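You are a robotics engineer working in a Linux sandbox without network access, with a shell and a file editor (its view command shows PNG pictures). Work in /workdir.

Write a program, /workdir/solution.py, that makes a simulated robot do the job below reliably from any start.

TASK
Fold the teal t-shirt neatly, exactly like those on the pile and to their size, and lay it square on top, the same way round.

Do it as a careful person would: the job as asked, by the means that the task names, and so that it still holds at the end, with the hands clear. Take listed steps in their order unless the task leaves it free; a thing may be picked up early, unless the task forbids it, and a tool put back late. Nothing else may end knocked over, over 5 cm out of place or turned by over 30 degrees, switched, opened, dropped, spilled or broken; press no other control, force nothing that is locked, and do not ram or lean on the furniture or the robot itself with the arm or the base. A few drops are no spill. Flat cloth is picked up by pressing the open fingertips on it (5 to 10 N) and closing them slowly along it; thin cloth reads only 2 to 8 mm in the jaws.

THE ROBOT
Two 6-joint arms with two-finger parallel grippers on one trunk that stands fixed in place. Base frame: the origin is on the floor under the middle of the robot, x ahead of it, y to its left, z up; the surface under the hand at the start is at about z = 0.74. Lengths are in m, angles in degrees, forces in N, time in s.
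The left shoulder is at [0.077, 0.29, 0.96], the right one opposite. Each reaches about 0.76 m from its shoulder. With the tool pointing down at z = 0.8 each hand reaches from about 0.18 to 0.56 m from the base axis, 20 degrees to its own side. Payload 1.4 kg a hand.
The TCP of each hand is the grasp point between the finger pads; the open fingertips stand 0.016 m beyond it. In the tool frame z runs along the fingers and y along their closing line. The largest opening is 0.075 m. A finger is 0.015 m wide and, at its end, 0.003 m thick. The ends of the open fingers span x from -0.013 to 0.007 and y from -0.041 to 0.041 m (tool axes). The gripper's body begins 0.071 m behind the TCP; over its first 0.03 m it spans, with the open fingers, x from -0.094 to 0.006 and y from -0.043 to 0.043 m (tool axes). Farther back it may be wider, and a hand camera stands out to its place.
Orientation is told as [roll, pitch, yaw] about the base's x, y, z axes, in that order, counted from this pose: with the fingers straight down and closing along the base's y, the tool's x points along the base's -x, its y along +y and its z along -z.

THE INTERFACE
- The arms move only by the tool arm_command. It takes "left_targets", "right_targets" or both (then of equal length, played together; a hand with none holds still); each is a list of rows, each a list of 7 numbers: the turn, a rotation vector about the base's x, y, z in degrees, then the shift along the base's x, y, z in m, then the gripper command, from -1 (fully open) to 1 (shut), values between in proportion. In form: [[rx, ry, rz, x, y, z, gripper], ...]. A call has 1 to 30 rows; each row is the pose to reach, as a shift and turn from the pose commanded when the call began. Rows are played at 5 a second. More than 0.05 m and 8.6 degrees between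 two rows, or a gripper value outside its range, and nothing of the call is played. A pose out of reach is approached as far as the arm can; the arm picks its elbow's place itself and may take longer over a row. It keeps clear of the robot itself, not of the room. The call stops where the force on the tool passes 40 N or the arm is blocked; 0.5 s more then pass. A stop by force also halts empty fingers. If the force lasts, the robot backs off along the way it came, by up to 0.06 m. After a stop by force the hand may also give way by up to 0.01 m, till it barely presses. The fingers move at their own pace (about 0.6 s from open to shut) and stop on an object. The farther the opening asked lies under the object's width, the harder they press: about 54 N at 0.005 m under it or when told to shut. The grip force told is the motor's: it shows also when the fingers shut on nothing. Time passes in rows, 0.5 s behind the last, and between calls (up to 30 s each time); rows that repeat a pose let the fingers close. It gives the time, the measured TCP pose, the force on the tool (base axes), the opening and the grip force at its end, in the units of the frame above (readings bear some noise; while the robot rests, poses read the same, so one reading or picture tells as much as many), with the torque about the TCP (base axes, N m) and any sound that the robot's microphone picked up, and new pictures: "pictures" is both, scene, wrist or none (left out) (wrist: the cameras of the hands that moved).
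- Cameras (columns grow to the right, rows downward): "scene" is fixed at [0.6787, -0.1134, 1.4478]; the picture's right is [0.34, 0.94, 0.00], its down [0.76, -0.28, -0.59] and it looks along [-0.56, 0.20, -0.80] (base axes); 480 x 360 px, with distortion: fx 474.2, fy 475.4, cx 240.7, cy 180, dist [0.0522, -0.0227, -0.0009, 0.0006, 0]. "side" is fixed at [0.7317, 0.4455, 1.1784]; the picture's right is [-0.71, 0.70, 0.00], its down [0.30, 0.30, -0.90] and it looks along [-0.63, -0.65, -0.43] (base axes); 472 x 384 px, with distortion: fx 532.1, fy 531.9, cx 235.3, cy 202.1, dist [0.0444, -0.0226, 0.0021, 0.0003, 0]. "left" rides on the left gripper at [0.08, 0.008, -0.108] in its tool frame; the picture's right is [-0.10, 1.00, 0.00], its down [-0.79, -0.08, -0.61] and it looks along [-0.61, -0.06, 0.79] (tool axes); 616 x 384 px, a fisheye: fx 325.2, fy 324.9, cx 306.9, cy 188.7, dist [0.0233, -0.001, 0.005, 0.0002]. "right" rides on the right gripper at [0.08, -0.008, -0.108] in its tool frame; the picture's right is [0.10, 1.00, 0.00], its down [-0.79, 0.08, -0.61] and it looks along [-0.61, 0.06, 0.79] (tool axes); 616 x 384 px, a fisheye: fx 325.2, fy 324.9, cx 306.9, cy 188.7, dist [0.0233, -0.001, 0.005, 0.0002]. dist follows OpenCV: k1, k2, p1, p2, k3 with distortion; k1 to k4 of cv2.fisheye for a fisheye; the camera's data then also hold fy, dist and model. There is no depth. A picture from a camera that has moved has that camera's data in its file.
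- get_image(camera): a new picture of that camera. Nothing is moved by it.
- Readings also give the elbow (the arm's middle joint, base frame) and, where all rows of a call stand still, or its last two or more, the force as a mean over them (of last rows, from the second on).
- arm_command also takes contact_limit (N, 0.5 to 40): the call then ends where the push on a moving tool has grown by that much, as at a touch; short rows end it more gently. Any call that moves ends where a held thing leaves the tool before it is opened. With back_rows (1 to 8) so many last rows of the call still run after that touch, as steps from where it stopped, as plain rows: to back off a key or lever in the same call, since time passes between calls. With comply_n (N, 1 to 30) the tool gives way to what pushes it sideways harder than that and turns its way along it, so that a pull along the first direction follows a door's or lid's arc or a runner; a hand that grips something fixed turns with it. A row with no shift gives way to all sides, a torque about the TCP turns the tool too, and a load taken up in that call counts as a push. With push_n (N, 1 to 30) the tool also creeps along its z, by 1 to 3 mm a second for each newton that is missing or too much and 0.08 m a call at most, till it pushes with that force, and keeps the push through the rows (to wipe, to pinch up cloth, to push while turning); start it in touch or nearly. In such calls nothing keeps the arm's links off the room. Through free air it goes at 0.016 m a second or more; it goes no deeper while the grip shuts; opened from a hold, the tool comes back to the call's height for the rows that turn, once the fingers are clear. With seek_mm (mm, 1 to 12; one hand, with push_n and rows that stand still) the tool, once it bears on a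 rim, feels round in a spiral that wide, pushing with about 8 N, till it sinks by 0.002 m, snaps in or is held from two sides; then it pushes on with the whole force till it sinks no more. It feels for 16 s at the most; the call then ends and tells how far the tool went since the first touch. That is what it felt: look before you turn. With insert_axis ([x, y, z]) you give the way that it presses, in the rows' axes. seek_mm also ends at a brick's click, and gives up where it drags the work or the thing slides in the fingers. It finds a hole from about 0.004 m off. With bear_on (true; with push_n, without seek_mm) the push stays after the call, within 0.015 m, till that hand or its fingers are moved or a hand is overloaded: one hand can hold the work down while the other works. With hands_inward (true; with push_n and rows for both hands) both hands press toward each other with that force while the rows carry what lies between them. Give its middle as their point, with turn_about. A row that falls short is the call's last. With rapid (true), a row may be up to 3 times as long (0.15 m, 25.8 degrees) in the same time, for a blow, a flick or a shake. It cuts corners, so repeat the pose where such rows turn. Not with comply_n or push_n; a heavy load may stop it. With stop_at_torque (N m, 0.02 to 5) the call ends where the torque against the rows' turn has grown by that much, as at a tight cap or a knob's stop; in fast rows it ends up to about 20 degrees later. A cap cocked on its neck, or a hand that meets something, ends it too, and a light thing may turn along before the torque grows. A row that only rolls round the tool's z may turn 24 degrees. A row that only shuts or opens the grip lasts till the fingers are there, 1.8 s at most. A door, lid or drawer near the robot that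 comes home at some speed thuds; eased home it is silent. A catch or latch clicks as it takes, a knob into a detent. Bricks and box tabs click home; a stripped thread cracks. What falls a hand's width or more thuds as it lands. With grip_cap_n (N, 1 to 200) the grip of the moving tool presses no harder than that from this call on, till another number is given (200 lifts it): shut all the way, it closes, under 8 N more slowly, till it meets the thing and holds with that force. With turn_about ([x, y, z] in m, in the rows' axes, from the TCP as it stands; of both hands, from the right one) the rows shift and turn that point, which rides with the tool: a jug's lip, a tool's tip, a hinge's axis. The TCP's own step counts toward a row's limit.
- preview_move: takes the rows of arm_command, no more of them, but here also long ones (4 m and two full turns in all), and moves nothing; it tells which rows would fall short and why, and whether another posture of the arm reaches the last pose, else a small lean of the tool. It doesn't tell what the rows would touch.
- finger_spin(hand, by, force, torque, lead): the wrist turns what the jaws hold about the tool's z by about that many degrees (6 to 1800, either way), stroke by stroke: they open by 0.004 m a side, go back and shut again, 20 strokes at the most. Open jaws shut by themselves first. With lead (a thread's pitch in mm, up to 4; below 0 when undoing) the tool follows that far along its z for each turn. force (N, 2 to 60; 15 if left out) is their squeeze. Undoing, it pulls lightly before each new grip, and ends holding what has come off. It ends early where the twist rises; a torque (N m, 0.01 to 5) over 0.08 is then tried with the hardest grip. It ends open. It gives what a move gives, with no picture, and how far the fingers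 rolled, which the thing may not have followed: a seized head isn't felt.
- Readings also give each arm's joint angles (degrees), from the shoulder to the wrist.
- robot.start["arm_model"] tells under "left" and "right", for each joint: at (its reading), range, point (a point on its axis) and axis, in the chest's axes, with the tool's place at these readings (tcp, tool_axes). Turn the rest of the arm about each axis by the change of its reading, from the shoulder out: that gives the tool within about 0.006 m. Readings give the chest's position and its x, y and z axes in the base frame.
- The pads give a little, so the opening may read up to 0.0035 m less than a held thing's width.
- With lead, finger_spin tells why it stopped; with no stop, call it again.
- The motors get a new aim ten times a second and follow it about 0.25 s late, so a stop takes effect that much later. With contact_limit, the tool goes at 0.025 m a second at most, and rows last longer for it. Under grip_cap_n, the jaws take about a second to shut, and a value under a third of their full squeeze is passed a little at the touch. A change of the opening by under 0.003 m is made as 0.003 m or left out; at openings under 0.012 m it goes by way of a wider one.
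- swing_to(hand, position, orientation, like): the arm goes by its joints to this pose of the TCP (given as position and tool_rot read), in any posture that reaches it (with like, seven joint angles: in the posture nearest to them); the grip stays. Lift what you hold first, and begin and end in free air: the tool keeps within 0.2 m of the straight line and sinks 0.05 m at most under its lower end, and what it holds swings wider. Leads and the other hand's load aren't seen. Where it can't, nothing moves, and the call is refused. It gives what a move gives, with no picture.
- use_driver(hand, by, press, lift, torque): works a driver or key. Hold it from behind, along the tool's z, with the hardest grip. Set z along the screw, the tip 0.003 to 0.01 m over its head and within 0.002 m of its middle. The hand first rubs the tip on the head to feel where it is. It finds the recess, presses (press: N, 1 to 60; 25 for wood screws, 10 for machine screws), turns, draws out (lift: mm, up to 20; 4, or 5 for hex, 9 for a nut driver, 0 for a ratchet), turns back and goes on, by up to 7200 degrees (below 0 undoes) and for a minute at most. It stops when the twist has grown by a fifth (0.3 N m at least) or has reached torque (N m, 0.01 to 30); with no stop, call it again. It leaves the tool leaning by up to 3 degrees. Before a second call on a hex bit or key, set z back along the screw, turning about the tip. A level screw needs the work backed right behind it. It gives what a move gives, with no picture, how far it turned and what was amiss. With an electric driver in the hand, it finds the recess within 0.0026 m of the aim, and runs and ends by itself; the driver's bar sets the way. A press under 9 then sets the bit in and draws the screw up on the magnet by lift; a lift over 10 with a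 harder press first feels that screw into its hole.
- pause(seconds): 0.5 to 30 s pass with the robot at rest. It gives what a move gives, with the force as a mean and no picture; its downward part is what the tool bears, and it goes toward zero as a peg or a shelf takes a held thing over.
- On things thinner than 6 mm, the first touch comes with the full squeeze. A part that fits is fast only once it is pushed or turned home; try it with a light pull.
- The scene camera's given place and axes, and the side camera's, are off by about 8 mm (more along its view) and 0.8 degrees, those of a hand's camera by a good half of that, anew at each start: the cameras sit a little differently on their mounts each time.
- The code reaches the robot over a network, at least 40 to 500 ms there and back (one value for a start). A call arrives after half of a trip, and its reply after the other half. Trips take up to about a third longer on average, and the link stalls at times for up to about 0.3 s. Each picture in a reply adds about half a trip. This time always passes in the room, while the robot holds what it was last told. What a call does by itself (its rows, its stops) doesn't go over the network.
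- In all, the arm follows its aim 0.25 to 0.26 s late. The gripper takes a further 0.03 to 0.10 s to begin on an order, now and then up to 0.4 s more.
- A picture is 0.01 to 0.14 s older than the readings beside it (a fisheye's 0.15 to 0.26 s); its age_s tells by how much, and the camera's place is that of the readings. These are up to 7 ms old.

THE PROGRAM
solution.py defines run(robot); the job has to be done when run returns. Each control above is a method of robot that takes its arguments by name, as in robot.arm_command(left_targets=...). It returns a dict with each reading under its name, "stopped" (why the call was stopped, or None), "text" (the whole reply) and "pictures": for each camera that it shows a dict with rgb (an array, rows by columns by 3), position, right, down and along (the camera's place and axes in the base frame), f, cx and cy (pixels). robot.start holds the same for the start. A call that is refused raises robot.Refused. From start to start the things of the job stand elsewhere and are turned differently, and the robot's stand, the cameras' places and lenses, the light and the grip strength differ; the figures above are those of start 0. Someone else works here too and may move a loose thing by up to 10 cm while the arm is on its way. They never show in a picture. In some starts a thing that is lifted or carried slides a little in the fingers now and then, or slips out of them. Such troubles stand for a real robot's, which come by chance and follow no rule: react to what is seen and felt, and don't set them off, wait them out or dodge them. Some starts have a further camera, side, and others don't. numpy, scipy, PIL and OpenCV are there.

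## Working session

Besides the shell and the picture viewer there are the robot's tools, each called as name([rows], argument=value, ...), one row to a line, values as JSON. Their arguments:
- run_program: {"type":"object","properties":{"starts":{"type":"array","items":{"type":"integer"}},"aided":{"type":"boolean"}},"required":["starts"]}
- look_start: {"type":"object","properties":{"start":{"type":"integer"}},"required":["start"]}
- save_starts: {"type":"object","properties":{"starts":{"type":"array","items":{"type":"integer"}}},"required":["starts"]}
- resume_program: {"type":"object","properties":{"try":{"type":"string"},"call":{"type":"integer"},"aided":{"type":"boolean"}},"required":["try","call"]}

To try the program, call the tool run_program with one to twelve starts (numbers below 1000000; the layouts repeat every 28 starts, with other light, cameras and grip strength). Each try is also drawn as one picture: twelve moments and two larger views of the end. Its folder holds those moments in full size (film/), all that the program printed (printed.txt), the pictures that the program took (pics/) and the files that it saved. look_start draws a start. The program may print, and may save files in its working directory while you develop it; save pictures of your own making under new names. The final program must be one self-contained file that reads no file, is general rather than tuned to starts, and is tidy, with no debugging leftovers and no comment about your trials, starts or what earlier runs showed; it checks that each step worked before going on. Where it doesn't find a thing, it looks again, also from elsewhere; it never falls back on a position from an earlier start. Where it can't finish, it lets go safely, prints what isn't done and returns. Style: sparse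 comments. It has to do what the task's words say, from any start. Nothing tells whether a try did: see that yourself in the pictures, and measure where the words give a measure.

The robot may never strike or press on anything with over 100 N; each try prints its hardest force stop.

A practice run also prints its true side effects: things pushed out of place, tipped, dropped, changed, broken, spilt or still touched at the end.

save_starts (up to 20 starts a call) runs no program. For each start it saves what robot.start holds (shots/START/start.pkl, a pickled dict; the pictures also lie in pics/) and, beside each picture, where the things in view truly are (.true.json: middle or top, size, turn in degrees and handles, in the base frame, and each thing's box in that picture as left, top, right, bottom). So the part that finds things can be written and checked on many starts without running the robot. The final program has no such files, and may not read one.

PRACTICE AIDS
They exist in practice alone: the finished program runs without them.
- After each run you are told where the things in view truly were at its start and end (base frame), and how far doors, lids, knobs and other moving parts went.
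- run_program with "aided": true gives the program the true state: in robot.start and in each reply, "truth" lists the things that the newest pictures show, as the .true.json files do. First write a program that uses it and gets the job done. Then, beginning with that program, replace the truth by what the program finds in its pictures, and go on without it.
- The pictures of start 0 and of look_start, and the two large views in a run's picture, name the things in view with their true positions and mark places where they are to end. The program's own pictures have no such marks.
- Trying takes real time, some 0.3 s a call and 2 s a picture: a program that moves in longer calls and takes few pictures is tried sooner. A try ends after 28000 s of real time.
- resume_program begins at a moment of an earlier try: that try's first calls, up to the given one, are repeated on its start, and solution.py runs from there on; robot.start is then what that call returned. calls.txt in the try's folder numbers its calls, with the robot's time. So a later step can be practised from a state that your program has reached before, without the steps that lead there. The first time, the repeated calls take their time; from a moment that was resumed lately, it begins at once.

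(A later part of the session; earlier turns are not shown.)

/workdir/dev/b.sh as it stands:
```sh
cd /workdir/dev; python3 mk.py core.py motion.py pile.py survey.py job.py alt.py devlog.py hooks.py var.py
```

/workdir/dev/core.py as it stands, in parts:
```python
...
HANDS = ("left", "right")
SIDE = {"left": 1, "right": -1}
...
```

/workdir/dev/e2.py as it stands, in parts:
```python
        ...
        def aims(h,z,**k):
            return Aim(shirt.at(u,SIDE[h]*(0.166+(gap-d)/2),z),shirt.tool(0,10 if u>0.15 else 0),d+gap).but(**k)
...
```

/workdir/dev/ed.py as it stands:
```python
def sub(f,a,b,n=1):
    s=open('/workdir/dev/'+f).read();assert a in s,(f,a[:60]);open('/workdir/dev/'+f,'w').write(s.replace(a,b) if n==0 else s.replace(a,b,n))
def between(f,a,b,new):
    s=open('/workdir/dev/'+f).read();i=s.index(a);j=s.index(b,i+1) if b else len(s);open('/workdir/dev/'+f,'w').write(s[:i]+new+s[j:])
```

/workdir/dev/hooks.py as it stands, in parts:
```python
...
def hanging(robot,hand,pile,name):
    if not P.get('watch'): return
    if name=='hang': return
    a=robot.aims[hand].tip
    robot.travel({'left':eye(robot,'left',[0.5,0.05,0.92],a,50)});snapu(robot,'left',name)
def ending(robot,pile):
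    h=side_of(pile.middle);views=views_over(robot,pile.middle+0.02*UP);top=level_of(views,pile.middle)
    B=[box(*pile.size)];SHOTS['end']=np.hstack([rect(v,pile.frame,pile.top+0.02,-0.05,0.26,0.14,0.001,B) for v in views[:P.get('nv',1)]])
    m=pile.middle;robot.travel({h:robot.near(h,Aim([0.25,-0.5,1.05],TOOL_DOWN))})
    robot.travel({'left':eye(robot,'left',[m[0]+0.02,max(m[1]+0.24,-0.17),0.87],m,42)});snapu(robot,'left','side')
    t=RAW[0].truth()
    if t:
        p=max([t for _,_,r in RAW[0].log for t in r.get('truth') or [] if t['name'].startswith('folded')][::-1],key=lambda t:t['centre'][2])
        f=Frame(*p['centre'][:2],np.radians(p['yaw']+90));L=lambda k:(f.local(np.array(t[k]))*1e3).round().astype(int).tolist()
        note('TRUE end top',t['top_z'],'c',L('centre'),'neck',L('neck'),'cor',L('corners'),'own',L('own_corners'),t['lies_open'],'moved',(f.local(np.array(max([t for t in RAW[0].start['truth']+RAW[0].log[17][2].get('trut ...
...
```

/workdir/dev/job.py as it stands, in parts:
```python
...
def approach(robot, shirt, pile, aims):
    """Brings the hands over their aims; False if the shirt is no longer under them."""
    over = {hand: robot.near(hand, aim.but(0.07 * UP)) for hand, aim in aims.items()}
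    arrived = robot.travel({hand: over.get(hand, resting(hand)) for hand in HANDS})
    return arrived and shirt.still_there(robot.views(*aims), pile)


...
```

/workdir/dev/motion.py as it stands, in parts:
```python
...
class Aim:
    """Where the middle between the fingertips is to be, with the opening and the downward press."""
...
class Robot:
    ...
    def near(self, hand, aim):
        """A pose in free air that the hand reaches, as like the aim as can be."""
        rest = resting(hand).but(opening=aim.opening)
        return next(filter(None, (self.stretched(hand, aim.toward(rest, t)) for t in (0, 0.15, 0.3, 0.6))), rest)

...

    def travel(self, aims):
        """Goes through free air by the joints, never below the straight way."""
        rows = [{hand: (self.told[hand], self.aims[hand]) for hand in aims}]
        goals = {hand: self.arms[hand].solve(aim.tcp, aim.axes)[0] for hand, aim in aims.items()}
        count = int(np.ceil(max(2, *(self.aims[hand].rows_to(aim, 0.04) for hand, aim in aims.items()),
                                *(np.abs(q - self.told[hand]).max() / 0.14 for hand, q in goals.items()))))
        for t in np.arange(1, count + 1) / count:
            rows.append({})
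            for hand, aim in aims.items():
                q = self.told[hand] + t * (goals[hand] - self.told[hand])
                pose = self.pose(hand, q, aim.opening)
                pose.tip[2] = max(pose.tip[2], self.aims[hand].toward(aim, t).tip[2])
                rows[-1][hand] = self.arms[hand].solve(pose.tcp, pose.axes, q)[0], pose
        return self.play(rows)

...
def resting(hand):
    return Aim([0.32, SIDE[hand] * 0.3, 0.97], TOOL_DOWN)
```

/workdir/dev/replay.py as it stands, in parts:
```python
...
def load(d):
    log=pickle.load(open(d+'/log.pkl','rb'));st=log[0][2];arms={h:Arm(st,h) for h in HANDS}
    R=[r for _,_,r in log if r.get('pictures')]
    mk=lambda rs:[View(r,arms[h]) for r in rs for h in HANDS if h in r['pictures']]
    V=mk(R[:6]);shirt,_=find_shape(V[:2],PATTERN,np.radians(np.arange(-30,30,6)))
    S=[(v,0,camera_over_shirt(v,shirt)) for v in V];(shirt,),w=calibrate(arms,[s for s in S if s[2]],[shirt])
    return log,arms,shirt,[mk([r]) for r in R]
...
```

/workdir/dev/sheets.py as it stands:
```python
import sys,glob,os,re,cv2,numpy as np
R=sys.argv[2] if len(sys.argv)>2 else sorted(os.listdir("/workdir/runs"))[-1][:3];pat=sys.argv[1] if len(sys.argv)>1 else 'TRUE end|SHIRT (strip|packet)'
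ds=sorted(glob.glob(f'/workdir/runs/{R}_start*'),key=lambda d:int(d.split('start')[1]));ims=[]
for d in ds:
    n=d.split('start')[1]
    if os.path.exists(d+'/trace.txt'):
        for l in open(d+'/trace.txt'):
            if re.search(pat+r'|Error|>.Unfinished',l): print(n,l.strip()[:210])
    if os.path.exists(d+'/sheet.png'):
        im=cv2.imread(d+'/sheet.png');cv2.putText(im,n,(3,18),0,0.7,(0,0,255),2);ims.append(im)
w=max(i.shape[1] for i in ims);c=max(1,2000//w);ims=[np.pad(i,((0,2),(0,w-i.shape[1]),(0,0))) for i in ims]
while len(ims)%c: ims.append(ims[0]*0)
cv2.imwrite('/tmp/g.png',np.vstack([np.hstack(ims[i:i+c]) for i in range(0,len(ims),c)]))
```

run_program(starts=[45,73,101,129,157,185], aided=true)

```text
start 45: the program ran to its end; ended at 276 s after 114 calls; force stops 0; side effects: none; picture: runs/027_start45/film.png
truly, at the start (base frame, m): teal t-shirt middle [0.448, 0.002, 0.742], its own corners (two of the hem, then the upper outer ends) [[0.203, -0.143, 0.742], [0.232, 0.189, 0.742], [0.585, 0.243, 0.743], [0.54, -0.259, 0.743]], the middle of its top edge [0.65, -0.016, 0.742], 100% lying open; folded teal t-shirt middle [0.407, -0.444, 0.792], turned -76.0 degrees; folded teal t-shirt middle [0.419, -0.44, 0.771], turned -75.0 degrees; folded teal t-shirt middle [0.412, -0.434, 0.75], turned -77.0 degrees
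truly, at the end (base frame, m): teal t-shirt middle [0.389, 0.005, 0.755], its own corners (two of the hem, then the upper outer ends) [[0.437, 0.089, 0.741], [0.47, -0.078, 0.75], [0.446, 0.029, 0.754], [0.443, -0.015, 0.751]], the middle of its top edge [0.501, 0.028, 0.742], 30% lying open

start 73: the program ran to its end; ended at 270 s after 107 calls; force stops 0; side effects: none; picture: runs/027_start73/film.png
truly, at the start (base frame, m): teal t-shirt middle [0.448, 0.002, 0.742], its own corners (two of the hem, then the upper outer ends) [[0.203, -0.143, 0.742], [0.232, 0.189, 0.742], [0.585, 0.243, 0.743], [0.54, -0.259, 0.743]], the middle of its top edge [0.65, -0.016, 0.742], 100% lying open; folded teal t-shirt middle [0.407, -0.444, 0.792], turned -76.0 degrees; folded teal t-shirt middle [0.419, -0.44, 0.771], turned -75.0 degrees; folded teal t-shirt middle [0.412, -0.434, 0.75], turned -77.0 degrees
truly, at the end (base frame, m): teal t-shirt middle [0.392, -0.008, 0.755], its own corners (two of the hem, then the upper outer ends) [[0.461, 0.035, 0.747], [0.465, -0.057, 0.749], [0.447, 0.009, 0.753], [0.451, -0.054, 0.763]], the middle of its top edge [0.504, 0.027, 0.742], 27% lying open

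start 101: the program ran to its end; ended at 288 s after 119 calls; force stops 0; side effects: none; picture: runs/027_start101/film.png
truly, at the start (base frame, m): teal t-shirt middle [0.448, 0.002, 0.742], its own corners (two of the hem, then the upper outer ends) [[0.203, -0.143, 0.742], [0.232, 0.189, 0.742], [0.585, 0.243, 0.743], [0.54, -0.259, 0.743]], the middle of its top edge [0.65, -0.016, 0.742], 100% lying open; folded teal t-shirt middle [0.407, -0.444, 0.792], turned -76.0 degrees; folded teal t-shirt middle [0.419, -0.44, 0.771], turned -75.0 degrees; folded teal t-shirt middle [0.412, -0.434, 0.75], turned -77.0 degrees
truly, at the end (base frame, m): teal t-shirt middle [0.413, -0.458, 0.82], its own corners (two of the hem, then the upper outer ends) [[0.485, -0.416, 0.812], [0.492, -0.501, 0.812], [0.481, -0.434, 0.816], [0.477, -0.501, 0.827]], the middle of its top edge [0.521, -0.438, 0.803], 26% lying open; folded teal t-shirt middle [0.407, -0.445, 0.792], turned -76.0 degrees; folded teal t-shirt middle [0.419, -0.44, 0.771], turned -75.0 degrees; folded teal t-shirt middle [0.412, -0.434, 0.75], turned -77.0 degrees

start 129: the program ran to its end; ended at 242 s after 106 calls; force stops 0; side effects: none; picture: runs/027_start129/film.png
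truly, at the start (base frame, m): teal t-shirt middle [0.448, 0.002, 0.742], its own corners (two of the hem, then the upper outer ends) [[0.203, -0.143, 0.742], [0.232, 0.189, 0.742], [0.585, 0.243, 0.743], [0.54, -0.259, 0.743]], the middle of its top edge [0.65, -0.016, 0.742], 100% lying open; folded teal t-shirt middle [0.407, -0.444, 0.792], turned -76.0 degrees; folded teal t-shirt middle [0.419, -0.44, 0.771], turned -75.0 degrees; folded teal t-shirt middle [0.412, -0.434, 0.75], turned -77.0 degrees
truly, at the end (base frame, m): teal t-shirt middle [0.388, -0.007, 0.755], its own corners (two of the hem, then the upper outer ends) [[0.441, 0.066, 0.744], [0.469, -0.029, 0.755], [0.454, 0.011, 0.753], [0.45, -0.036, 0.76]], the middle of its top edge [0.492, 0.02, 0.742], 25% lying open

start 157: the program ran to its end; ended at 289 s after 105 calls; force stops 0; side effects: none; picture: runs/027_start157/film.png
truly, at the start (base frame, m): teal t-shirt middle [0.448, 0.002, 0.742], its own corners (two of the hem, then the upper outer ends) [[0.203, -0.143, 0.742], [0.232, 0.189, 0.742], [0.585, 0.243, 0.743], [0.54, -0.259, 0.743]], the middle of its top edge [0.65, -0.016, 0.742], 100% lying open; folded teal t-shirt middle [0.407, -0.444, 0.792], turned -76.0 degrees; folded teal t-shirt middle [0.419, -0.44, 0.771], turned -75.0 degrees; folded teal t-shirt middle [0.412, -0.434, 0.75], turned -77.0 degrees
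truly, at the end (base frame, m): teal t-shirt middle [0.395, -0.003, 0.757], its own corners (two of the hem, then the upper outer ends) [[0.447, 0.062, 0.742], [0.468, -0.04, 0.747], [0.455, 0.032, 0.752], [0.464, -0.019, 0.76]], the middle of its top edge [0.494, 0.032, 0.742], 25% lying open

start 185: the program ran to its end; ended at 287 s after 104 calls; force stops 0; side effects: none; picture: runs/027_start185/film.png
truly, at the start (base frame, m): teal t-shirt middle [0.448, 0.002, 0.742], its own corners (two of the hem, then the upper outer ends) [[0.203, -0.143, 0.742], [0.232, 0.189, 0.742], [0.585, 0.243, 0.743], [0.54, -0.259, 0.743]], the middle of its top edge [0.65, -0.016, 0.742], 100% lying open; folded teal t-shirt middle [0.407, -0.444, 0.792], turned -76.0 degrees; folded teal t-shirt middle [0.419, -0.44, 0.771], turned -75.0 degrees; folded teal t-shirt middle [0.412, -0.434, 0.75], turned -77.0 degrees
truly, at the end (base frame, m): teal t-shirt middle [0.399, -0.004, 0.756], its own corners (two of the hem, then the upper outer ends) [[0.441, 0.04, 0.75], [0.472, -0.035, 0.742], [0.459, 0.033, 0.757], [0.471, -0.019, 0.757]], the middle of its top edge [0.514, 0.017, 0.742], 27% lying open
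```

```bash
cd /workdir/dev && python3 sheets.py '^> (TRUE end)'; grep -h '^> \(SHIRT\|shove\|launch\|haul\|pick\|TRUE\)' ../runs/027_start101/trace.txt | cut -c1-170
```

```text
101 > TRUE end top 0.857 c [3, -14] neck [112, -21] cor [[-80, -76], [126, -74], [100, 75], [-81, 80]] own [[83, 9], [69, -75], [74, -7], [54, -71]] 0.26 moved [-0. -1.]
> SHIRT flat [424.   2.] -4.7 []
> SHIRT flat [455.   3.] -2.4 []
> SHIRT one side [458.  14.] -1.0 [75. 94.]
> TRUE strip 0.768 [[21, 7], [25, 67], [370, -5], [366, 60], [440, -4]]
> SHIRT strip [458.  11.] -2.3 [ 7. 74. 92. -3.]
> TRUE packet 0.778 [[413, 17], [402, 67], [366, -7], [362, 60], [439, -4]]
> SHIRT packet [556.   2.] -1.5 [221.  81.  89.  -5.]
> shove [370.   0. 740.] -178.0 [38, 17, 12, 6, 0, 0, 0]
> TRUE packet 0.774 [[389, 1], [387, 49], [348, -20], [345, 47], [421, -13]]
> SHIRT packet [383. -15.] -164.7 [213.  72.  89.  -2.]
> pick left 10 33
> pick right 5 33
> TRUE packet 0.774 [[390, 2], [388, 50], [349, -19], [346, 48], [423, -12]]
> SHIRT packet [383. -14.] -164.8 [216.  72.  90.  -3.]
> pick left 10 33
> pick right 5 33
> TRUE packet 0.774 [[390, 1], [388, 49], [348, -19], [346, 48], [422, -14]]
> SHIRT packet [381. -14.] -163.4 [218.  76.  89.  -6.]
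> pick left 10 33
> pick right 5 33
> TRUE packet 0.774 [[389, 0], [385, 48], [348, -22], [343, 45], [421, -14]]
> SHIRT packet [383. -18.] -165.9 [214.  62.  74.  -1.]
> pick left 10 33
> pick right 5 33
> TRUE packet 0.774 [[391, 15], [391, 63], [349, -4], [349, 64], [423, -1]]
> SHIRT packet [378.   2.] -161.7 [217.  81.  90.  -7.]
> pick left 10 33
> pick right 5 33
> TRUE up 0.787 [[381, 0], [387, -75], [391, 6], [384, -52], [441, 6]]
> SHIRT packet [385.   7.] 22.8 [219.  80.  91.  10.]
> launch 0.0 233.0
> shove [ 337. -202.  740.] -8.0 [0, 0, 0, 0, 0, 0, 0]
> TRUE up 0.787 [[384, 10], [384, -66], [395, 14], [383, -43], [444, 10]]
> SHIRT packet [389.  -7.] 27.7 [220.  89. 111.   5.]
> launch 0.0 235.0
> shove [ 337. -202.  740.] -13.0 [0, 0, 0, 0, 0, 0, 0]
> TRUE up 0.787 [[386, 2], [392, -74], [396, 7], [388, -50], [446, 6]]
> SHIRT packet [382.   4.] 23.4 [221.  81.  90.  12.]
> launch 0.0 230.0
> shove [ 337. -202.  740.] -9.0 [0, 0, 0, 0, 0, 0, 0]
> TRUE up 0.785 [[385, 0], [389, -78], [394, 6], [384, -58], [444, 3]]
> SHIRT packet [ 340. -188.] 15.4 [219.  77.  95.   7.]
> launch 0.0 16.0
> pick right 15 0
> haul [[20, 0], [25, 0], [30, 0], [25, 0], [15, 0], [15, 0], [10, 0]]
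> TRUE end top 0.857 c [3, -14] neck [112, -21] cor [[-80, -76], [126, -74], [100, 75], [-81, 80]] own [[83, 9], [69, -75], [74, -7], [54, -71]] 0.26 moved [-0. -1.]
```

View /tmp/g.png

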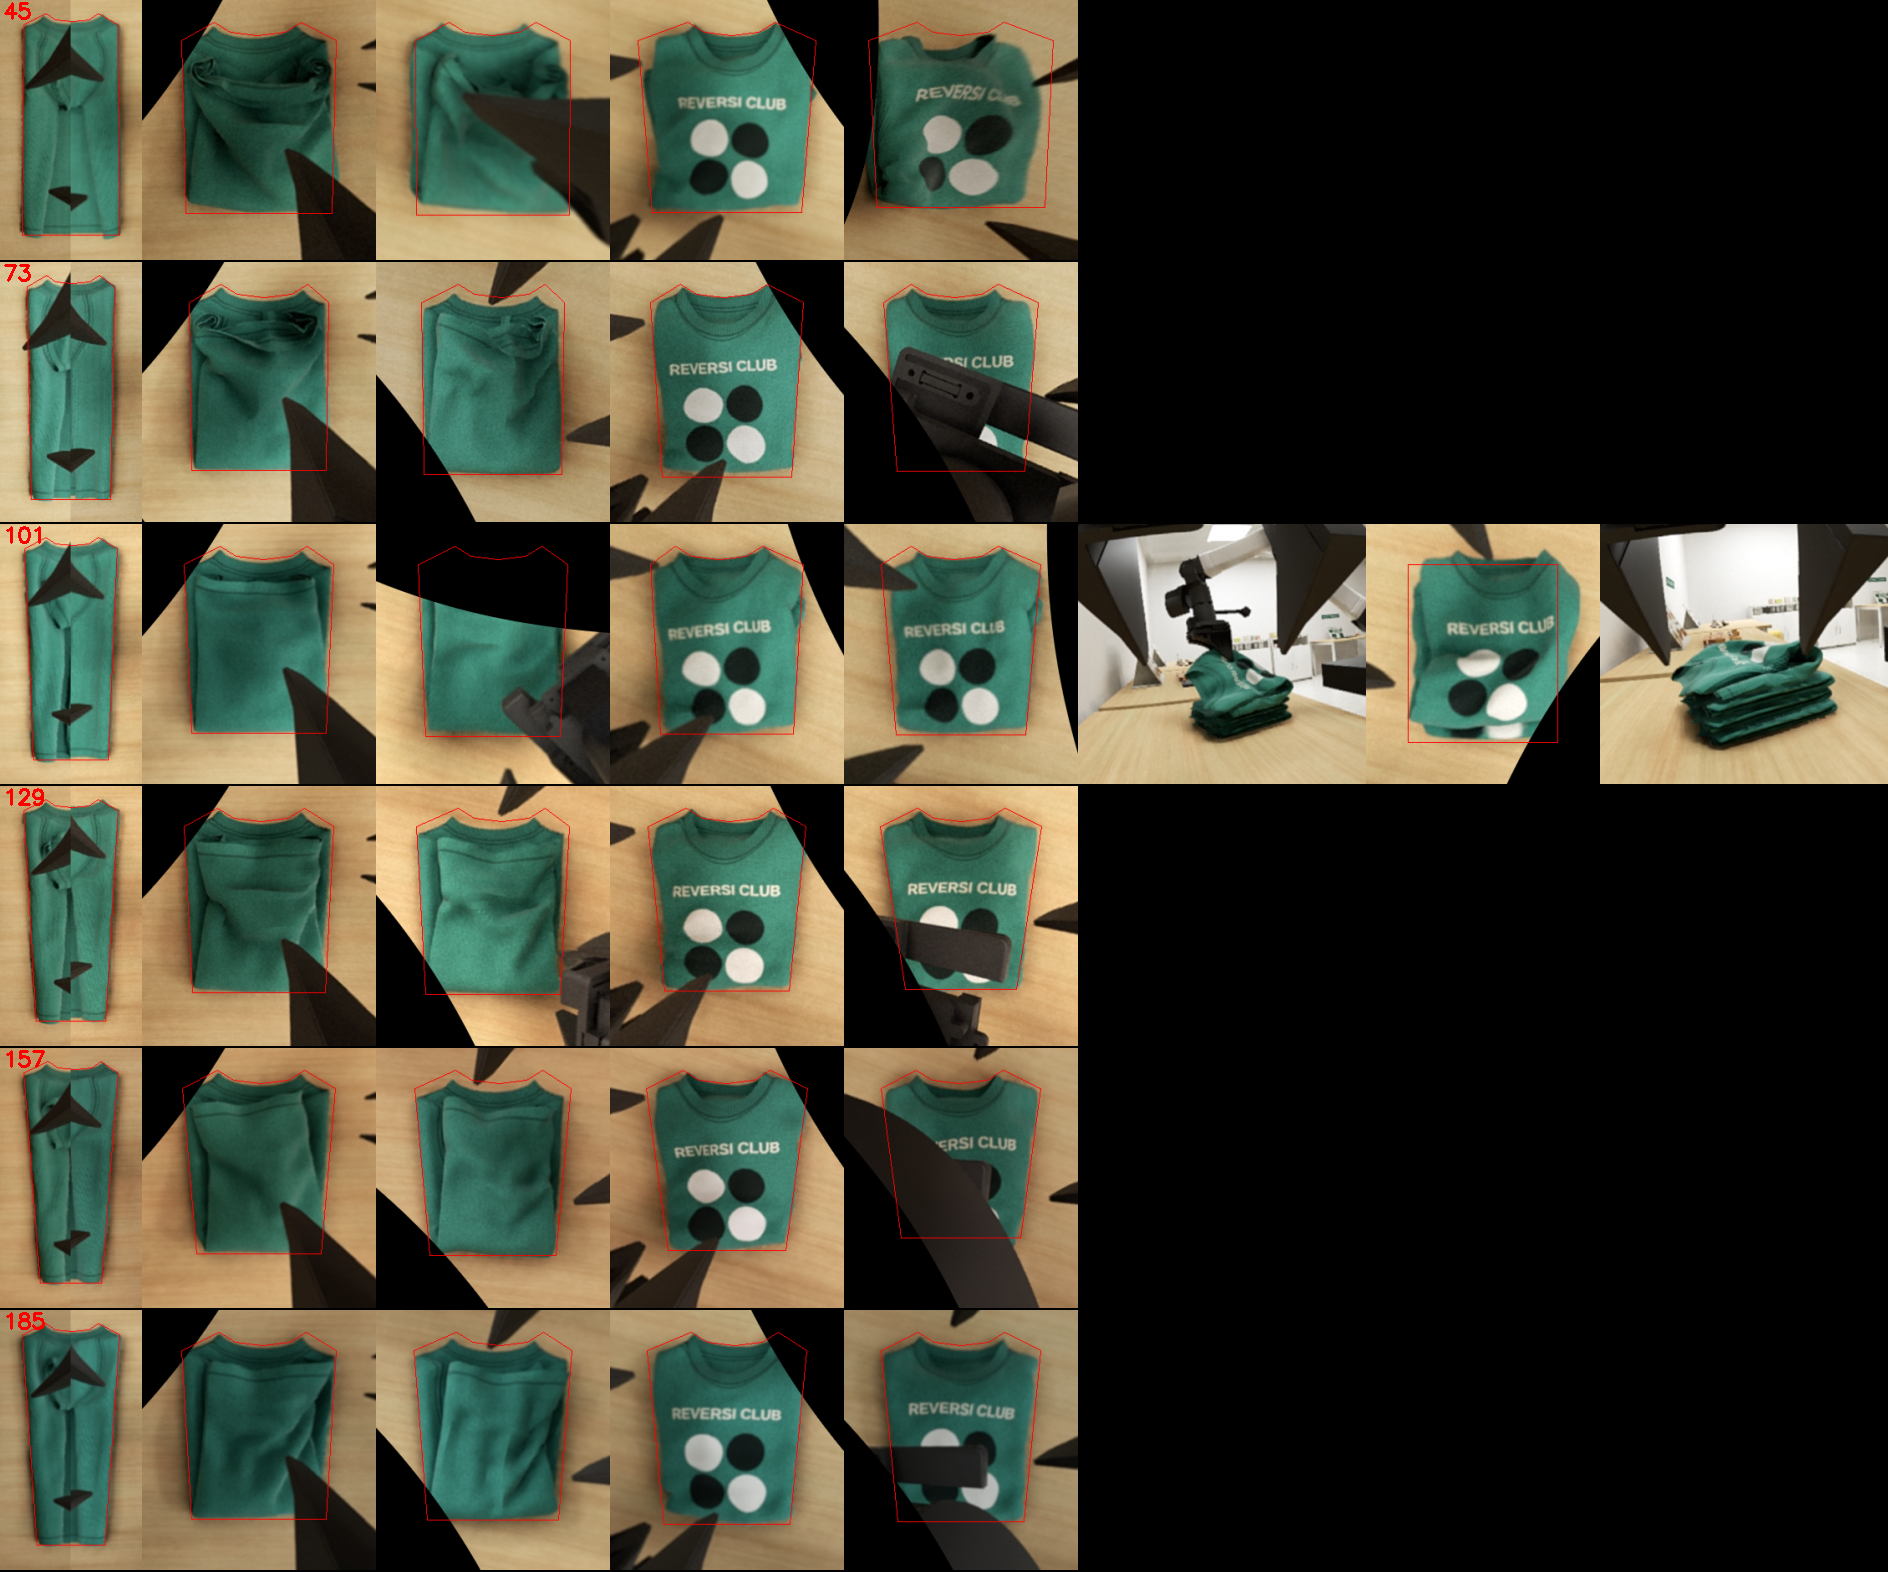

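```bash
cd /workdir/dev && grep -v '^> TRUE' ../runs/027_start129/trace.txt | sed -n '/SHIRT packet/,$p' | cut -c1-230 | sed -n '1,60p'
```

```text
> SHIRT packet [559.   5.] -0.4 [224.  80.  89.  -3.]
> shove [370.   0. 740.] -180.0 [38, 17, 12, 6, 0, 0, 0]
#49 arm_command t=127.4 wall 4  | l n13 [0.555, -0.004, 0.85] F[2, -2, 1] w74.5 g0 | r n13 [0.326, -0.298, 0.988] F[4, 0, 1] w74.9 g0
#50 arm_command t=128.5 wall 2  | l n2 [0.555, -0.005, 0.85] F[-1, 0, 0] w74.5 g0
> still 0 0
#51 arm_command t=132.9 wall 23  | l n18 [0.507, -0.001, 0.771] F[2, -1, 3] w74.5 g0
#52 arm_command t=137.2 wall 35  | l n18 [0.386, -0.016, 0.769] F[4, -2, 3] w74.5 g0
#53 arm_command t=138.8 wall 11  | l n4 [0.377, -0.009, 0.855] F[-1, 1, -1] w74.5 g0
#54 arm_command t=141.1 wall 2  | r n18 [0.374, -0.225, 0.991] F[-2, -1, 0] w74.9 g0
      ! right hand out of reach, approached as far as the arm can: row 8 (row 8: the arm would meet the other arm; short by 0.019 m and 9.0 degrees)
#55 arm_command t=142.2 wall 2  | r n2 [0.374, -0.224, 0.991] F[-3, -2, -1] w74.9 g0
#56 arm_command t=143.2 wall 1  | r n15 [0.374, -0.224, 0.991] F[-2, -1, -1] w74.9 g0
      ! right hand out of reach, approached as far as the arm can: row 1 (row 1: the arm would meet the other arm; short by 0.014 m and 6.0 degrees)
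#57 arm_command t=144.3 wall 2  | r n2 [0.374, -0.224, 0.991] F[-1, -1, -1] w74.9 g0
> stages [('packet', 55)]
> ink 0.0
> ink 0.0
> SHIRT packet [381. -16.] -170.5 [218.  62.  89.  -1.]
> pick left 10 33
> pick right 10 33
#58 arm_command t=145.8 wall 1 stopped in row 1 (left hand): the arm was blocked (arm near the other arm); the commanded pose is now the measured one | l n11 [0.377, -0.01, 0.855] F[0, 0, -1] w59.8 g0 | r n11 [0.374, -0.224, 0.991
      ! left hand out of reach, approached as far as the arm can: row 1 (row 1: the arm would meet the other arm; short by 0.005 m and 4.0 degrees)
      ! right hand out of reach, approached as far as the arm can: row 1 (row 1: the arm would meet the other arm; short by 0.014 m and 3.0 degrees)
      ! stops so far: 1
      ! stopped in row 1 (left hand): the arm was blocked (arm near the other arm); the commanded pose is now the measured one
#59 arm_command t=146.7 wall 1 stopped in row 2 (left hand): the arm was blocked (arm near the other arm); the commanded pose is now the measured one | r n11 [0.375, -0.225, 0.991] F[0, 0, 0] w74.9 g0
      ! right hand out of reach, approached as far as the arm can: row 1 (row 1: the arm would meet the other arm; short by 0.009 m and 4.0 degrees)
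      ! stops so far: 2
      ! stopped in row 2 (left hand): the arm was blocked (arm near the other arm); the commanded pose is now the measured one
#60 arm_command t=147.8 wall 2  | r n2 [0.375, -0.225, 0.991] F[1, 1, 1] w74.9 g0
      ! stops so far: 2
#61 arm_command t=149.0 wall 1  | r n15 [0.372, -0.213, 0.992] F[-2, -2, -2] w74.9 g0
      ! right hand out of reach, approached as far as the arm can: row 2 (row 2: the arm would meet the other arm; short by 0.013 m and 6.0 degrees)
      ! stops so far: 2
#62 arm_command t=150.1 wall 1  | r n2 [0.372, -0.212, 0.992] F[-2, -2, -1] w74.9 g0
      ! stops so far: 2
> stages [('packet', 37)]
> ink 0.0
> ink 0.0
> SHIRT packet [379. -10.] -167.9 [222.  72.  90.  -2.]
> pick left 10 33
> pick right 10 33
#63 arm_command t=151.6 wall 1 stopped in row 1 (left hand): the arm was blocked (arm near the other arm); the commanded pose is now the measured one | l n11 [0.377, -0.01, 0.855] F[0, 0, -1] w59.8 g0 | r n11 [0.373, -0.212, 0.991
      ! left hand out of reach, approached as far as the arm can: row 1 (row 1: the arm would meet the other arm; short by 0.006 m and 4.0 degrees)
      ! right hand out of reach, approached as far as the arm can: row 1 (row 1: the arm would meet the other arm; short by 0.012 m and 3.0 degrees)
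      ! stops so far: 3
      ! stopped in row 1 (left hand): the arm was blocked (arm near the other arm); the commanded pose is now the measured one
#64 arm_command t=152.5 wall 1 stopped in row 2 (left hand): the arm was blocked (arm near the other arm); the commanded pose is now the measured one | r n12 [0.373, -0.212, 0.991] F[-1, -1, 0] w74.9 g0
      ! right hand out of reach, approached as far as the arm can: row 1 (row 1: the arm would meet the other arm; short by 0.007 m and 4.0 degrees)
      ! stops so far: 4
      ! stopped in row 2 (left hand): the arm was blocked (arm near the other arm); the commanded pose is now the measured one
#65 arm_command t=153.6 wall 1  | r n2 [0.373, -0.212, 0.991] F[0, 0, 0] w74.9 g0
      ! stops so far: 4
#66 arm_command t=154.6 wall 1  | r n14 [0.372, -0.205, 0.992] F[-3, -2, -1] w74.9 g0
      ! right hand out of reach, approached as far as the arm can: row 1 (row 1: the arm would meet the other arm; short by 0.004 m and 2.0 degrees)
      ! stops so far: 4
#67 arm_command t=155.7 wall 2  | r n2 [0.372, -0.205, 0.992] F[-2, -1, -1] w74.9 g0
      ! stops so far: 4
> stages [('packet', 32)]
> ink 0.0
```

```bash
cd /workdir/dev && cat > drag.py <<'EOF'
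import sys,glob,pickle,numpy as np
for R in sys.argv[1:]:
  for d in sorted(glob.glob(f'/workdir/runs/{R}_start*'),key=lambda d:int(d.split('start')[1])):
    L=pickle.load(open(d+'/log.pkl','rb'));p0=None;out=[];last=None
    for n,(_,kw,r) in enumerate(L):
        ps=[t for t in r.get('truth') or [] if t['name'].startswith('folded') and t['centre'][2]>0.785]
        if ps:
            p=np.r_[np.array(ps[0]['centre'][:2])*1e3,ps[0]['yaw']]
            if p0 is None: p0=last=p
            if np.abs(p-last).max()>1.5 or (_=='get_image'): out.append('%d%s:%s'%(n,_[0],(p-p0).round().astype(int).tolist()));last=p
    if out: print(R,d.split('start')[1],' '.join(out))
EOF
python3 drag.py 022 023 027
python3 - <<'EOF'
from ed import *
sub('motion.py','''    def travel(self, aims):
        """Goes through free air by the joints, never below the straight way."""
''','''    def travel(self, aims):
        """Brings hands to their aims and any other to rest; a hand that is in the other's way goes first."""
        first = min(HANDS, key=lambda hand: (hand in aims, SIDE[hand] * self.aims[hand].tip[1]))
        if first not in aims and np.linalg.norm(self.aims[first].tip - resting(first).tip) > 0.04:
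            self.fly({first: resting(first)})
        elif first in aims and SIDE[first] * self.aims[first].tip[1] < 0.03:
            self.fly({first: aims[first]})
        return self.fly(aims)

    def fly(self, aims):
        """Goes through free air by the joints, never below the straight way."""
''')
sub('job.py','arrived = robot.travel({hand: over.get(hand, resting(hand)) for hand in HANDS})','arrived = robot.travel(over)')
s=open('hooks.py').read().replace("robot.travel({'left':eye","robot.fly({'left':eye").replace("robot.travel({h:robot.near(h,Aim([0.25","robot.fly({h:robot.near(h,Aim([0.25");open('hooks.py','w').write(s)
EOF
cat > var.py <<'EOF'
A=[(-.04,.02,25),(0,.07,30),(.06,.075,35),(.105,.075,35),(.135,.05,35)]
B=[(-.04,.02,25),(0,.06,30),(.06,.06,35),(.105,.055,35),(.135,.04,35)]
C=[(-.04,.04,25),(0,.10,30),(.05,.10,35),(.085,.07,35),(.125,.04,35)]
VARIANTS={None: {'watch':1,'nv':1,'du':0.015,'show':('packet','up','up+','ready','end','side')}, 45: {'up':A}, 73: {'up':A}, 101: {'up':B}, 129: {'up':B}, 157:{'up':C}, 185:{'up':C}, 213:{'up':B,'watch':0,'pace':0.049},241:{'up':B,'watch':0,'pace':0.049}}
EOF
./b.sh
```

```text
022 73 65g:[0, 0, 0] 66a:[3, -12, -1] 74g:[3, -12, -1]
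022 101 58g:[0, 0, 0] 59a:[1, -4, 0] 67g:[1, -4, 0]
022 129 58g:[0, 0, 0] 59a:[6, -19, 3] 67g:[6, -19, 3]
023 1 83g:[0, -1, 0] 84a:[-4, -16, 2] 92g:[-4, -16, 2]
023 10 72g:[0, 0, 0] 73a:[6, -24, 6] 81g:[6, -24, 6]
023 25 66g:[0, 0, 0] 67a:[-1, -5, 1] 75g:[-1, -5, 1]
027 101 110g:[0, 0, 0] 119g:[0, -1, 0]
40 keys
```

run_program(starts=[45,73,101,129,157,185,213,241], aided=true)

```text
start 45: the program ran to its end; ended at 315 s after 109 calls; force stops 0; side effects: none; picture: runs/028_start45/film.png
truly, at the start (base frame, m): teal t-shirt middle [0.448, 0.002, 0.742], its own corners (two of the hem, then the upper outer ends) [[0.203, -0.143, 0.742], [0.232, 0.189, 0.742], [0.585, 0.243, 0.743], [0.54, -0.259, 0.743]], the middle of its top edge [0.65, -0.016, 0.742], 100% lying open; folded teal t-shirt middle [0.407, -0.444, 0.792], turned -76.0 degrees; folded teal t-shirt middle [0.419, -0.44, 0.771], turned -75.0 degrees; folded teal t-shirt middle [0.412, -0.434, 0.75], turned -77.0 degrees
truly, at the end (base frame, m): teal t-shirt middle [0.408, -0.456, 0.817], its own corners (two of the hem, then the upper outer ends) [[0.476, -0.376, 0.807], [0.479, -0.508, 0.807], [0.435, -0.416, 0.817], [0.468, -0.496, 0.817]], the middle of its top edge [0.509, -0.439, 0.804], 26% lying open; folded teal t-shirt middle [0.415, -0.43, 0.792], turned -75.0 degrees; folded teal t-shirt middle [0.417, -0.42, 0.771], turned -83.0 degrees; folded teal t-shirt middle [0.41, -0.439, 0.75], turned -75.0 degrees

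start 73: the program ran to its end; ended at 288 s after 107 calls; force stops 0; side effects: none; picture: runs/028_start73/film.png
truly, at the start (base frame, m): teal t-shirt middle [0.448, 0.002, 0.742], its own corners (two of the hem, then the upper outer ends) [[0.203, -0.143, 0.742], [0.232, 0.189, 0.742], [0.585, 0.243, 0.743], [0.54, -0.259, 0.743]], the middle of its top edge [0.65, -0.016, 0.742], 100% lying open; folded teal t-shirt middle [0.407, -0.444, 0.792], turned -76.0 degrees; folded teal t-shirt middle [0.419, -0.44, 0.771], turned -75.0 degrees; folded teal t-shirt middle [0.412, -0.434, 0.75], turned -77.0 degrees
truly, at the end (base frame, m): teal t-shirt middle [0.411, -0.457, 0.818], its own corners (two of the hem, then the upper outer ends) [[0.445, -0.36, 0.813], [0.494, -0.469, 0.805], [0.466, -0.416, 0.82], [0.484, -0.48, 0.822]], the middle of its top edge [0.516, -0.441, 0.804], 26% lying open; folded teal t-shirt middle [0.407, -0.445, 0.792], turned -76.0 degrees; folded teal t-shirt middle [0.419, -0.44, 0.771], turned -75.0 degrees; folded teal t-shirt middle [0.412, -0.434, 0.75], turned -77.0 degrees

start 101: the program ran to its end; ended at 307 s after 109 calls; force stops 0; side effects: none; picture: runs/028_start101/film.png
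truly, at the start (base frame, m): teal t-shirt middle [0.448, 0.002, 0.742], its own corners (two of the hem, then the upper outer ends) [[0.203, -0.143, 0.742], [0.232, 0.189, 0.742], [0.585, 0.243, 0.743], [0.54, -0.259, 0.743]], the middle of its top edge [0.65, -0.016, 0.742], 100% lying open; folded teal t-shirt middle [0.407, -0.444, 0.792], turned -76.0 degrees; folded teal t-shirt middle [0.419, -0.44, 0.771], turned -75.0 degrees; folded teal t-shirt middle [0.412, -0.434, 0.75], turned -77.0 degrees
truly, at the end (base frame, m): teal t-shirt middle [0.388, -0.397, 0.797], its own corners (two of the hem, then the upper outer ends) [[0.301, -0.249, 0.751], [0.427, -0.305, 0.751], [0.45, -0.402, 0.803], [0.411, -0.282, 0.743]], the middle of its top edge [0.518, -0.427, 0.804], 35% lying open; folded teal t-shirt middle [0.419, -0.44, 0.771], turned -75.0 degrees; folded teal t-shirt middle [0.412, -0.435, 0.75], turned -77.0 degrees; folded teal t-shirt middle [0.411, -0.457, 0.792], turned -72.0 degrees

start 129: the program ran to its end; ended at 262 s after 98 calls; force stops 0; side effects: none; picture: runs/028_start129/film.png
truly, at the start (base frame, m): teal t-shirt middle [0.448, 0.002, 0.742], its own corners (two of the hem, then the upper outer ends) [[0.203, -0.143, 0.742], [0.232, 0.189, 0.742], [0.585, 0.243, 0.743], [0.54, -0.259, 0.743]], the middle of its top edge [0.65, -0.016, 0.742], 100% lying open; folded teal t-shirt middle [0.407, -0.444, 0.792], turned -76.0 degrees; folded teal t-shirt middle [0.419, -0.44, 0.771], turned -75.0 degrees; folded teal t-shirt middle [0.412, -0.434, 0.75], turned -77.0 degrees
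truly, at the end (base frame, m): teal t-shirt middle [0.409, -0.445, 0.816], its own corners (two of the hem, then the upper outer ends) [[0.472, -0.319, 0.803], [0.51, -0.501, 0.811], [0.446, -0.416, 0.819], [0.447, -0.456, 0.819]], the middle of its top edge [0.525, -0.445, 0.804], 30% lying open; folded teal t-shirt middle [0.419, -0.441, 0.771], turned -75.0 degrees; folded teal t-shirt middle [0.41, -0.453, 0.792], turned -74.0 degrees; folded teal t-shirt middle [0.412, -0.435, 0.75], turned -77.0 degrees

start 157: the program ran to its end; ended at 306 s after 99 calls; force stops 0; side effects: none; picture: runs/028_start157/film.png
truly, at the start (base frame, m): teal t-shirt middle [0.448, 0.002, 0.742], its own corners (two of the hem, then the upper outer ends) [[0.203, -0.143, 0.742], [0.232, 0.189, 0.742], [0.585, 0.243, 0.743], [0.54, -0.259, 0.743]], the middle of its top edge [0.65, -0.016, 0.742], 100% lying open; folded teal t-shirt middle [0.407, -0.444, 0.792], turned -76.0 degrees; folded teal t-shirt middle [0.419, -0.44, 0.771], turned -75.0 degrees; folded teal t-shirt middle [0.412, -0.434, 0.75], turned -77.0 degrees
truly, at the end (base frame, m): teal t-shirt middle [0.404, -0.447, 0.816], its own corners (two of the hem, then the upper outer ends) [[0.47, -0.339, 0.804], [0.488, -0.474, 0.808], [0.454, -0.438, 0.815], [0.476, -0.482, 0.821]], the middle of its top edge [0.51, -0.428, 0.804], 28% lying open; folded teal t-shirt middle [0.407, -0.444, 0.792], turned -76.0 degrees; folded teal t-shirt middle [0.419, -0.44, 0.771], turned -75.0 degrees; folded teal t-shirt middle [0.412, -0.434, 0.75], turned -77.0 degrees

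start 185: the program ran to its end; ended at 308 s after 105 calls; force stops 0; side effects: none; picture: runs/028_start185/film.png
truly, at the start (base frame, m): teal t-shirt middle [0.448, 0.002, 0.742], its own corners (two of the hem, then the upper outer ends) [[0.203, -0.143, 0.742], [0.232, 0.189, 0.742], [0.585, 0.243, 0.743], [0.54, -0.259, 0.743]], the middle of its top edge [0.65, -0.016, 0.742], 100% lying open; folded teal t-shirt middle [0.407, -0.444, 0.792], turned -76.0 degrees; folded teal t-shirt middle [0.419, -0.44, 0.771], turned -75.0 degrees; folded teal t-shirt middle [0.412, -0.434, 0.75], turned -77.0 degrees
truly, at the end (base frame, m): teal t-shirt middle [0.405, -0.431, 0.813], its own corners (two of the hem, then the upper outer ends) [[0.455, -0.348, 0.79], [0.491, -0.48, 0.812], [0.455, -0.407, 0.813], [0.447, -0.432, 0.81]], the middle of its top edge [0.515, -0.42, 0.804], 28% lying open; folded teal t-shirt middle [0.419, -0.441, 0.771], turned -75.0 degrees; folded teal t-shirt middle [0.412, -0.435, 0.75], turned -77.0 degrees; folded teal t-shirt middle [0.412, -0.461, 0.792], turned -74.0 degrees

start 213: the program ran to its end; ended at 278 s after 101 calls; force stops 0; side effects: none; picture: runs/028_start213/film.png
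truly, at the start (base frame, m): teal t-shirt middle [0.448, 0.002, 0.742], its own corners (two of the hem, then the upper outer ends) [[0.203, -0.143, 0.742], [0.232, 0.189, 0.742], [0.585, 0.243, 0.743], [0.54, -0.259, 0.743]], the middle of its top edge [0.65, -0.016, 0.742], 100% lying open; folded teal t-shirt middle [0.407, -0.444, 0.792], turned -76.0 degrees; folded teal t-shirt middle [0.419, -0.44, 0.771], turned -75.0 degrees; folded teal t-shirt middle [0.412, -0.434, 0.75], turned -77.0 degrees
truly, at the end (base frame, m): teal t-shirt middle [0.401, -0.454, 0.818], its own corners (two of the hem, then the upper outer ends) [[0.458, -0.355, 0.804], [0.472, -0.498, 0.804], [0.45, -0.437, 0.81], [0.456, -0.479, 0.806]], the middle of its top edge [0.515, -0.436, 0.804], 28% lying open; folded teal t-shirt middle [0.419, -0.44, 0.771], turned -75.0 degrees; folded teal t-shirt middle [0.409, -0.453, 0.792], turned -72.0 degrees; folded teal t-shirt middle [0.412, -0.435, 0.75], turned -77.0 degrees

start 241: the program ran to its end; ended at 279 s after 96 calls; force stops 0; side effects: none; picture: runs/028_start241/film.png
truly, at the start (base frame, m): teal t-shirt middle [0.448, 0.002, 0.742], its own corners (two of the hem, then the upper outer ends) [[0.203, -0.143, 0.742], [0.232, 0.189, 0.742], [0.585, 0.243, 0.743], [0.54, -0.259, 0.743]], the middle of its top edge [0.65, -0.016, 0.742], 100% lying open; folded teal t-shirt middle [0.407, -0.444, 0.792], turned -76.0 degrees; folded teal t-shirt middle [0.419, -0.44, 0.771], turned -75.0 degrees; folded teal t-shirt middle [0.412, -0.434, 0.75], turned -77.0 degrees
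truly, at the end (base frame, m): teal t-shirt middle [0.396, -0.439, 0.813], its own corners (two of the hem, then the upper outer ends) [[0.44, -0.341, 0.785], [0.479, -0.465, 0.807], [0.436, -0.396, 0.812], [0.462, -0.444, 0.811]], the middle of its top edge [0.51, -0.427, 0.804], 29% lying open; folded teal t-shirt middle [0.419, -0.441, 0.771], turned -75.0 degrees; folded teal t-shirt middle [0.412, -0.435, 0.75], turned -77.0 degrees; folded teal t-shirt middle [0.412, -0.463, 0.792], turned -71.0 degrees
```

```bash
cd /workdir/dev && python3 sheets.py '^> (TRUE end)'; python3 drag.py 028; grep -c '^> SHIRT' ../runs/028_*/trace.txt | tr '\n' ' '
```

```text
45 > TRUE end top 0.847 c [-13, -23] neck [88, -33] cor [[-111, -89], [73, -117], [98, 58], [-99, 69]] own [[73, 36], [42, -92], [23, 8], [34, -77]] 0.26 moved [11. 11.]
73 > TRUE end top 0.844 c [1, -13] neck [107, -22] cor [[-88, -88], [89, -115], [104, 71], [-91, 68]] own [[57, 73], [79, -44], [64, 14], [66, -53]] 0.26 moved [-0. -1.]
101 > TRUE end top 0.844 c [-3, 64] neck [111, -5] cor [[-24, -75], [122, -59], [-40, 232], [-76, 232]] own [[-40, 232], [62, 140], [54, 40], [54, 166]] 0.35 moved [ -0. -14.]
129 > TRUE end top 0.846 c [1, 8] neck [113, -24] cor [[-90, -68], [86, -110], [93, 121], [-78, 111]] own [[97, 112], [83, -74], [45, 26], [35, -13]] 0.3 moved [ 0. -9.]
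157 > TRUE end top 0.839 c [-4, -2] neck [104, -9] cor [[-98, -76], [91, -106], [72, 111], [-105, 67]] own [[87, 87], [71, -49], [47, -6], [58, -54]] 0.28 moved [-0. -0.]
185 > TRUE end top 0.838 c [2, 31] neck [110, 11] cor [[-103, -37], [86, -87], [105, 121], [-71, 132]] own [[72, 97], [71, -40], [56, 40], [42, 18]] 0.28 moved [  0. -18.]
213 > TRUE end top 0.85 c [-8, 2] neck [106, -17] cor [[-98, -68], [94, -106], [104, 79], [-85, 93]] own [[77, 78], [46, -62], [44, 3], [37, -39]] 0.28 moved [-1. -9.]
241 > TRUE end top 0.844 c [-7, 28] neck [104, 2] cor [[-103, -44], [84, -85], [96, 119], [-86, 116]] own [[66, 106], [63, -24], [45, 56], [53, 2]] 0.29 moved [ -1. -20.]
028 45 97a:[8, 15, 1] 99g:[8, 15, 1] 109g:[8, 14, 1]
028 73 97g:[0, -1, 0] 107g:[0, -1, 0]
028 101 97a:[1, -3, 1] 99g:[1, -3, 1] 100a:[4, -13, 4] 109g:[4, -13, 4]
028 129 86a:[2, -7, 2] 88g:[2, -7, 2] 89a:[3, -9, 2] 98g:[3, -9, 2]
028 157 89g:[0, 0, 0] 99g:[0, 0, 0]
028 185 95g:[0, 0, 0] 96a:[5, -17, 2] 105g:[5, -17, 2]
028 213 93a:[2, -9, 3] 101g:[2, -9, 4]
028 241 88a:[5, -19, 5] 96g:[5, -19, 5]
../runs/028_start101/trace.txt:9 ../runs/028_start129/trace.txt:8 ../runs/028_start157/trace.txt:8 ../runs/028_start185/trace.txt:9 ../runs/028_start213/trace.txt:9 ../runs/028_start241/trace.txt:8 ../runs/028_start45/trace.txt:9 ../runs/028_start73/trace.txt:9 
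```

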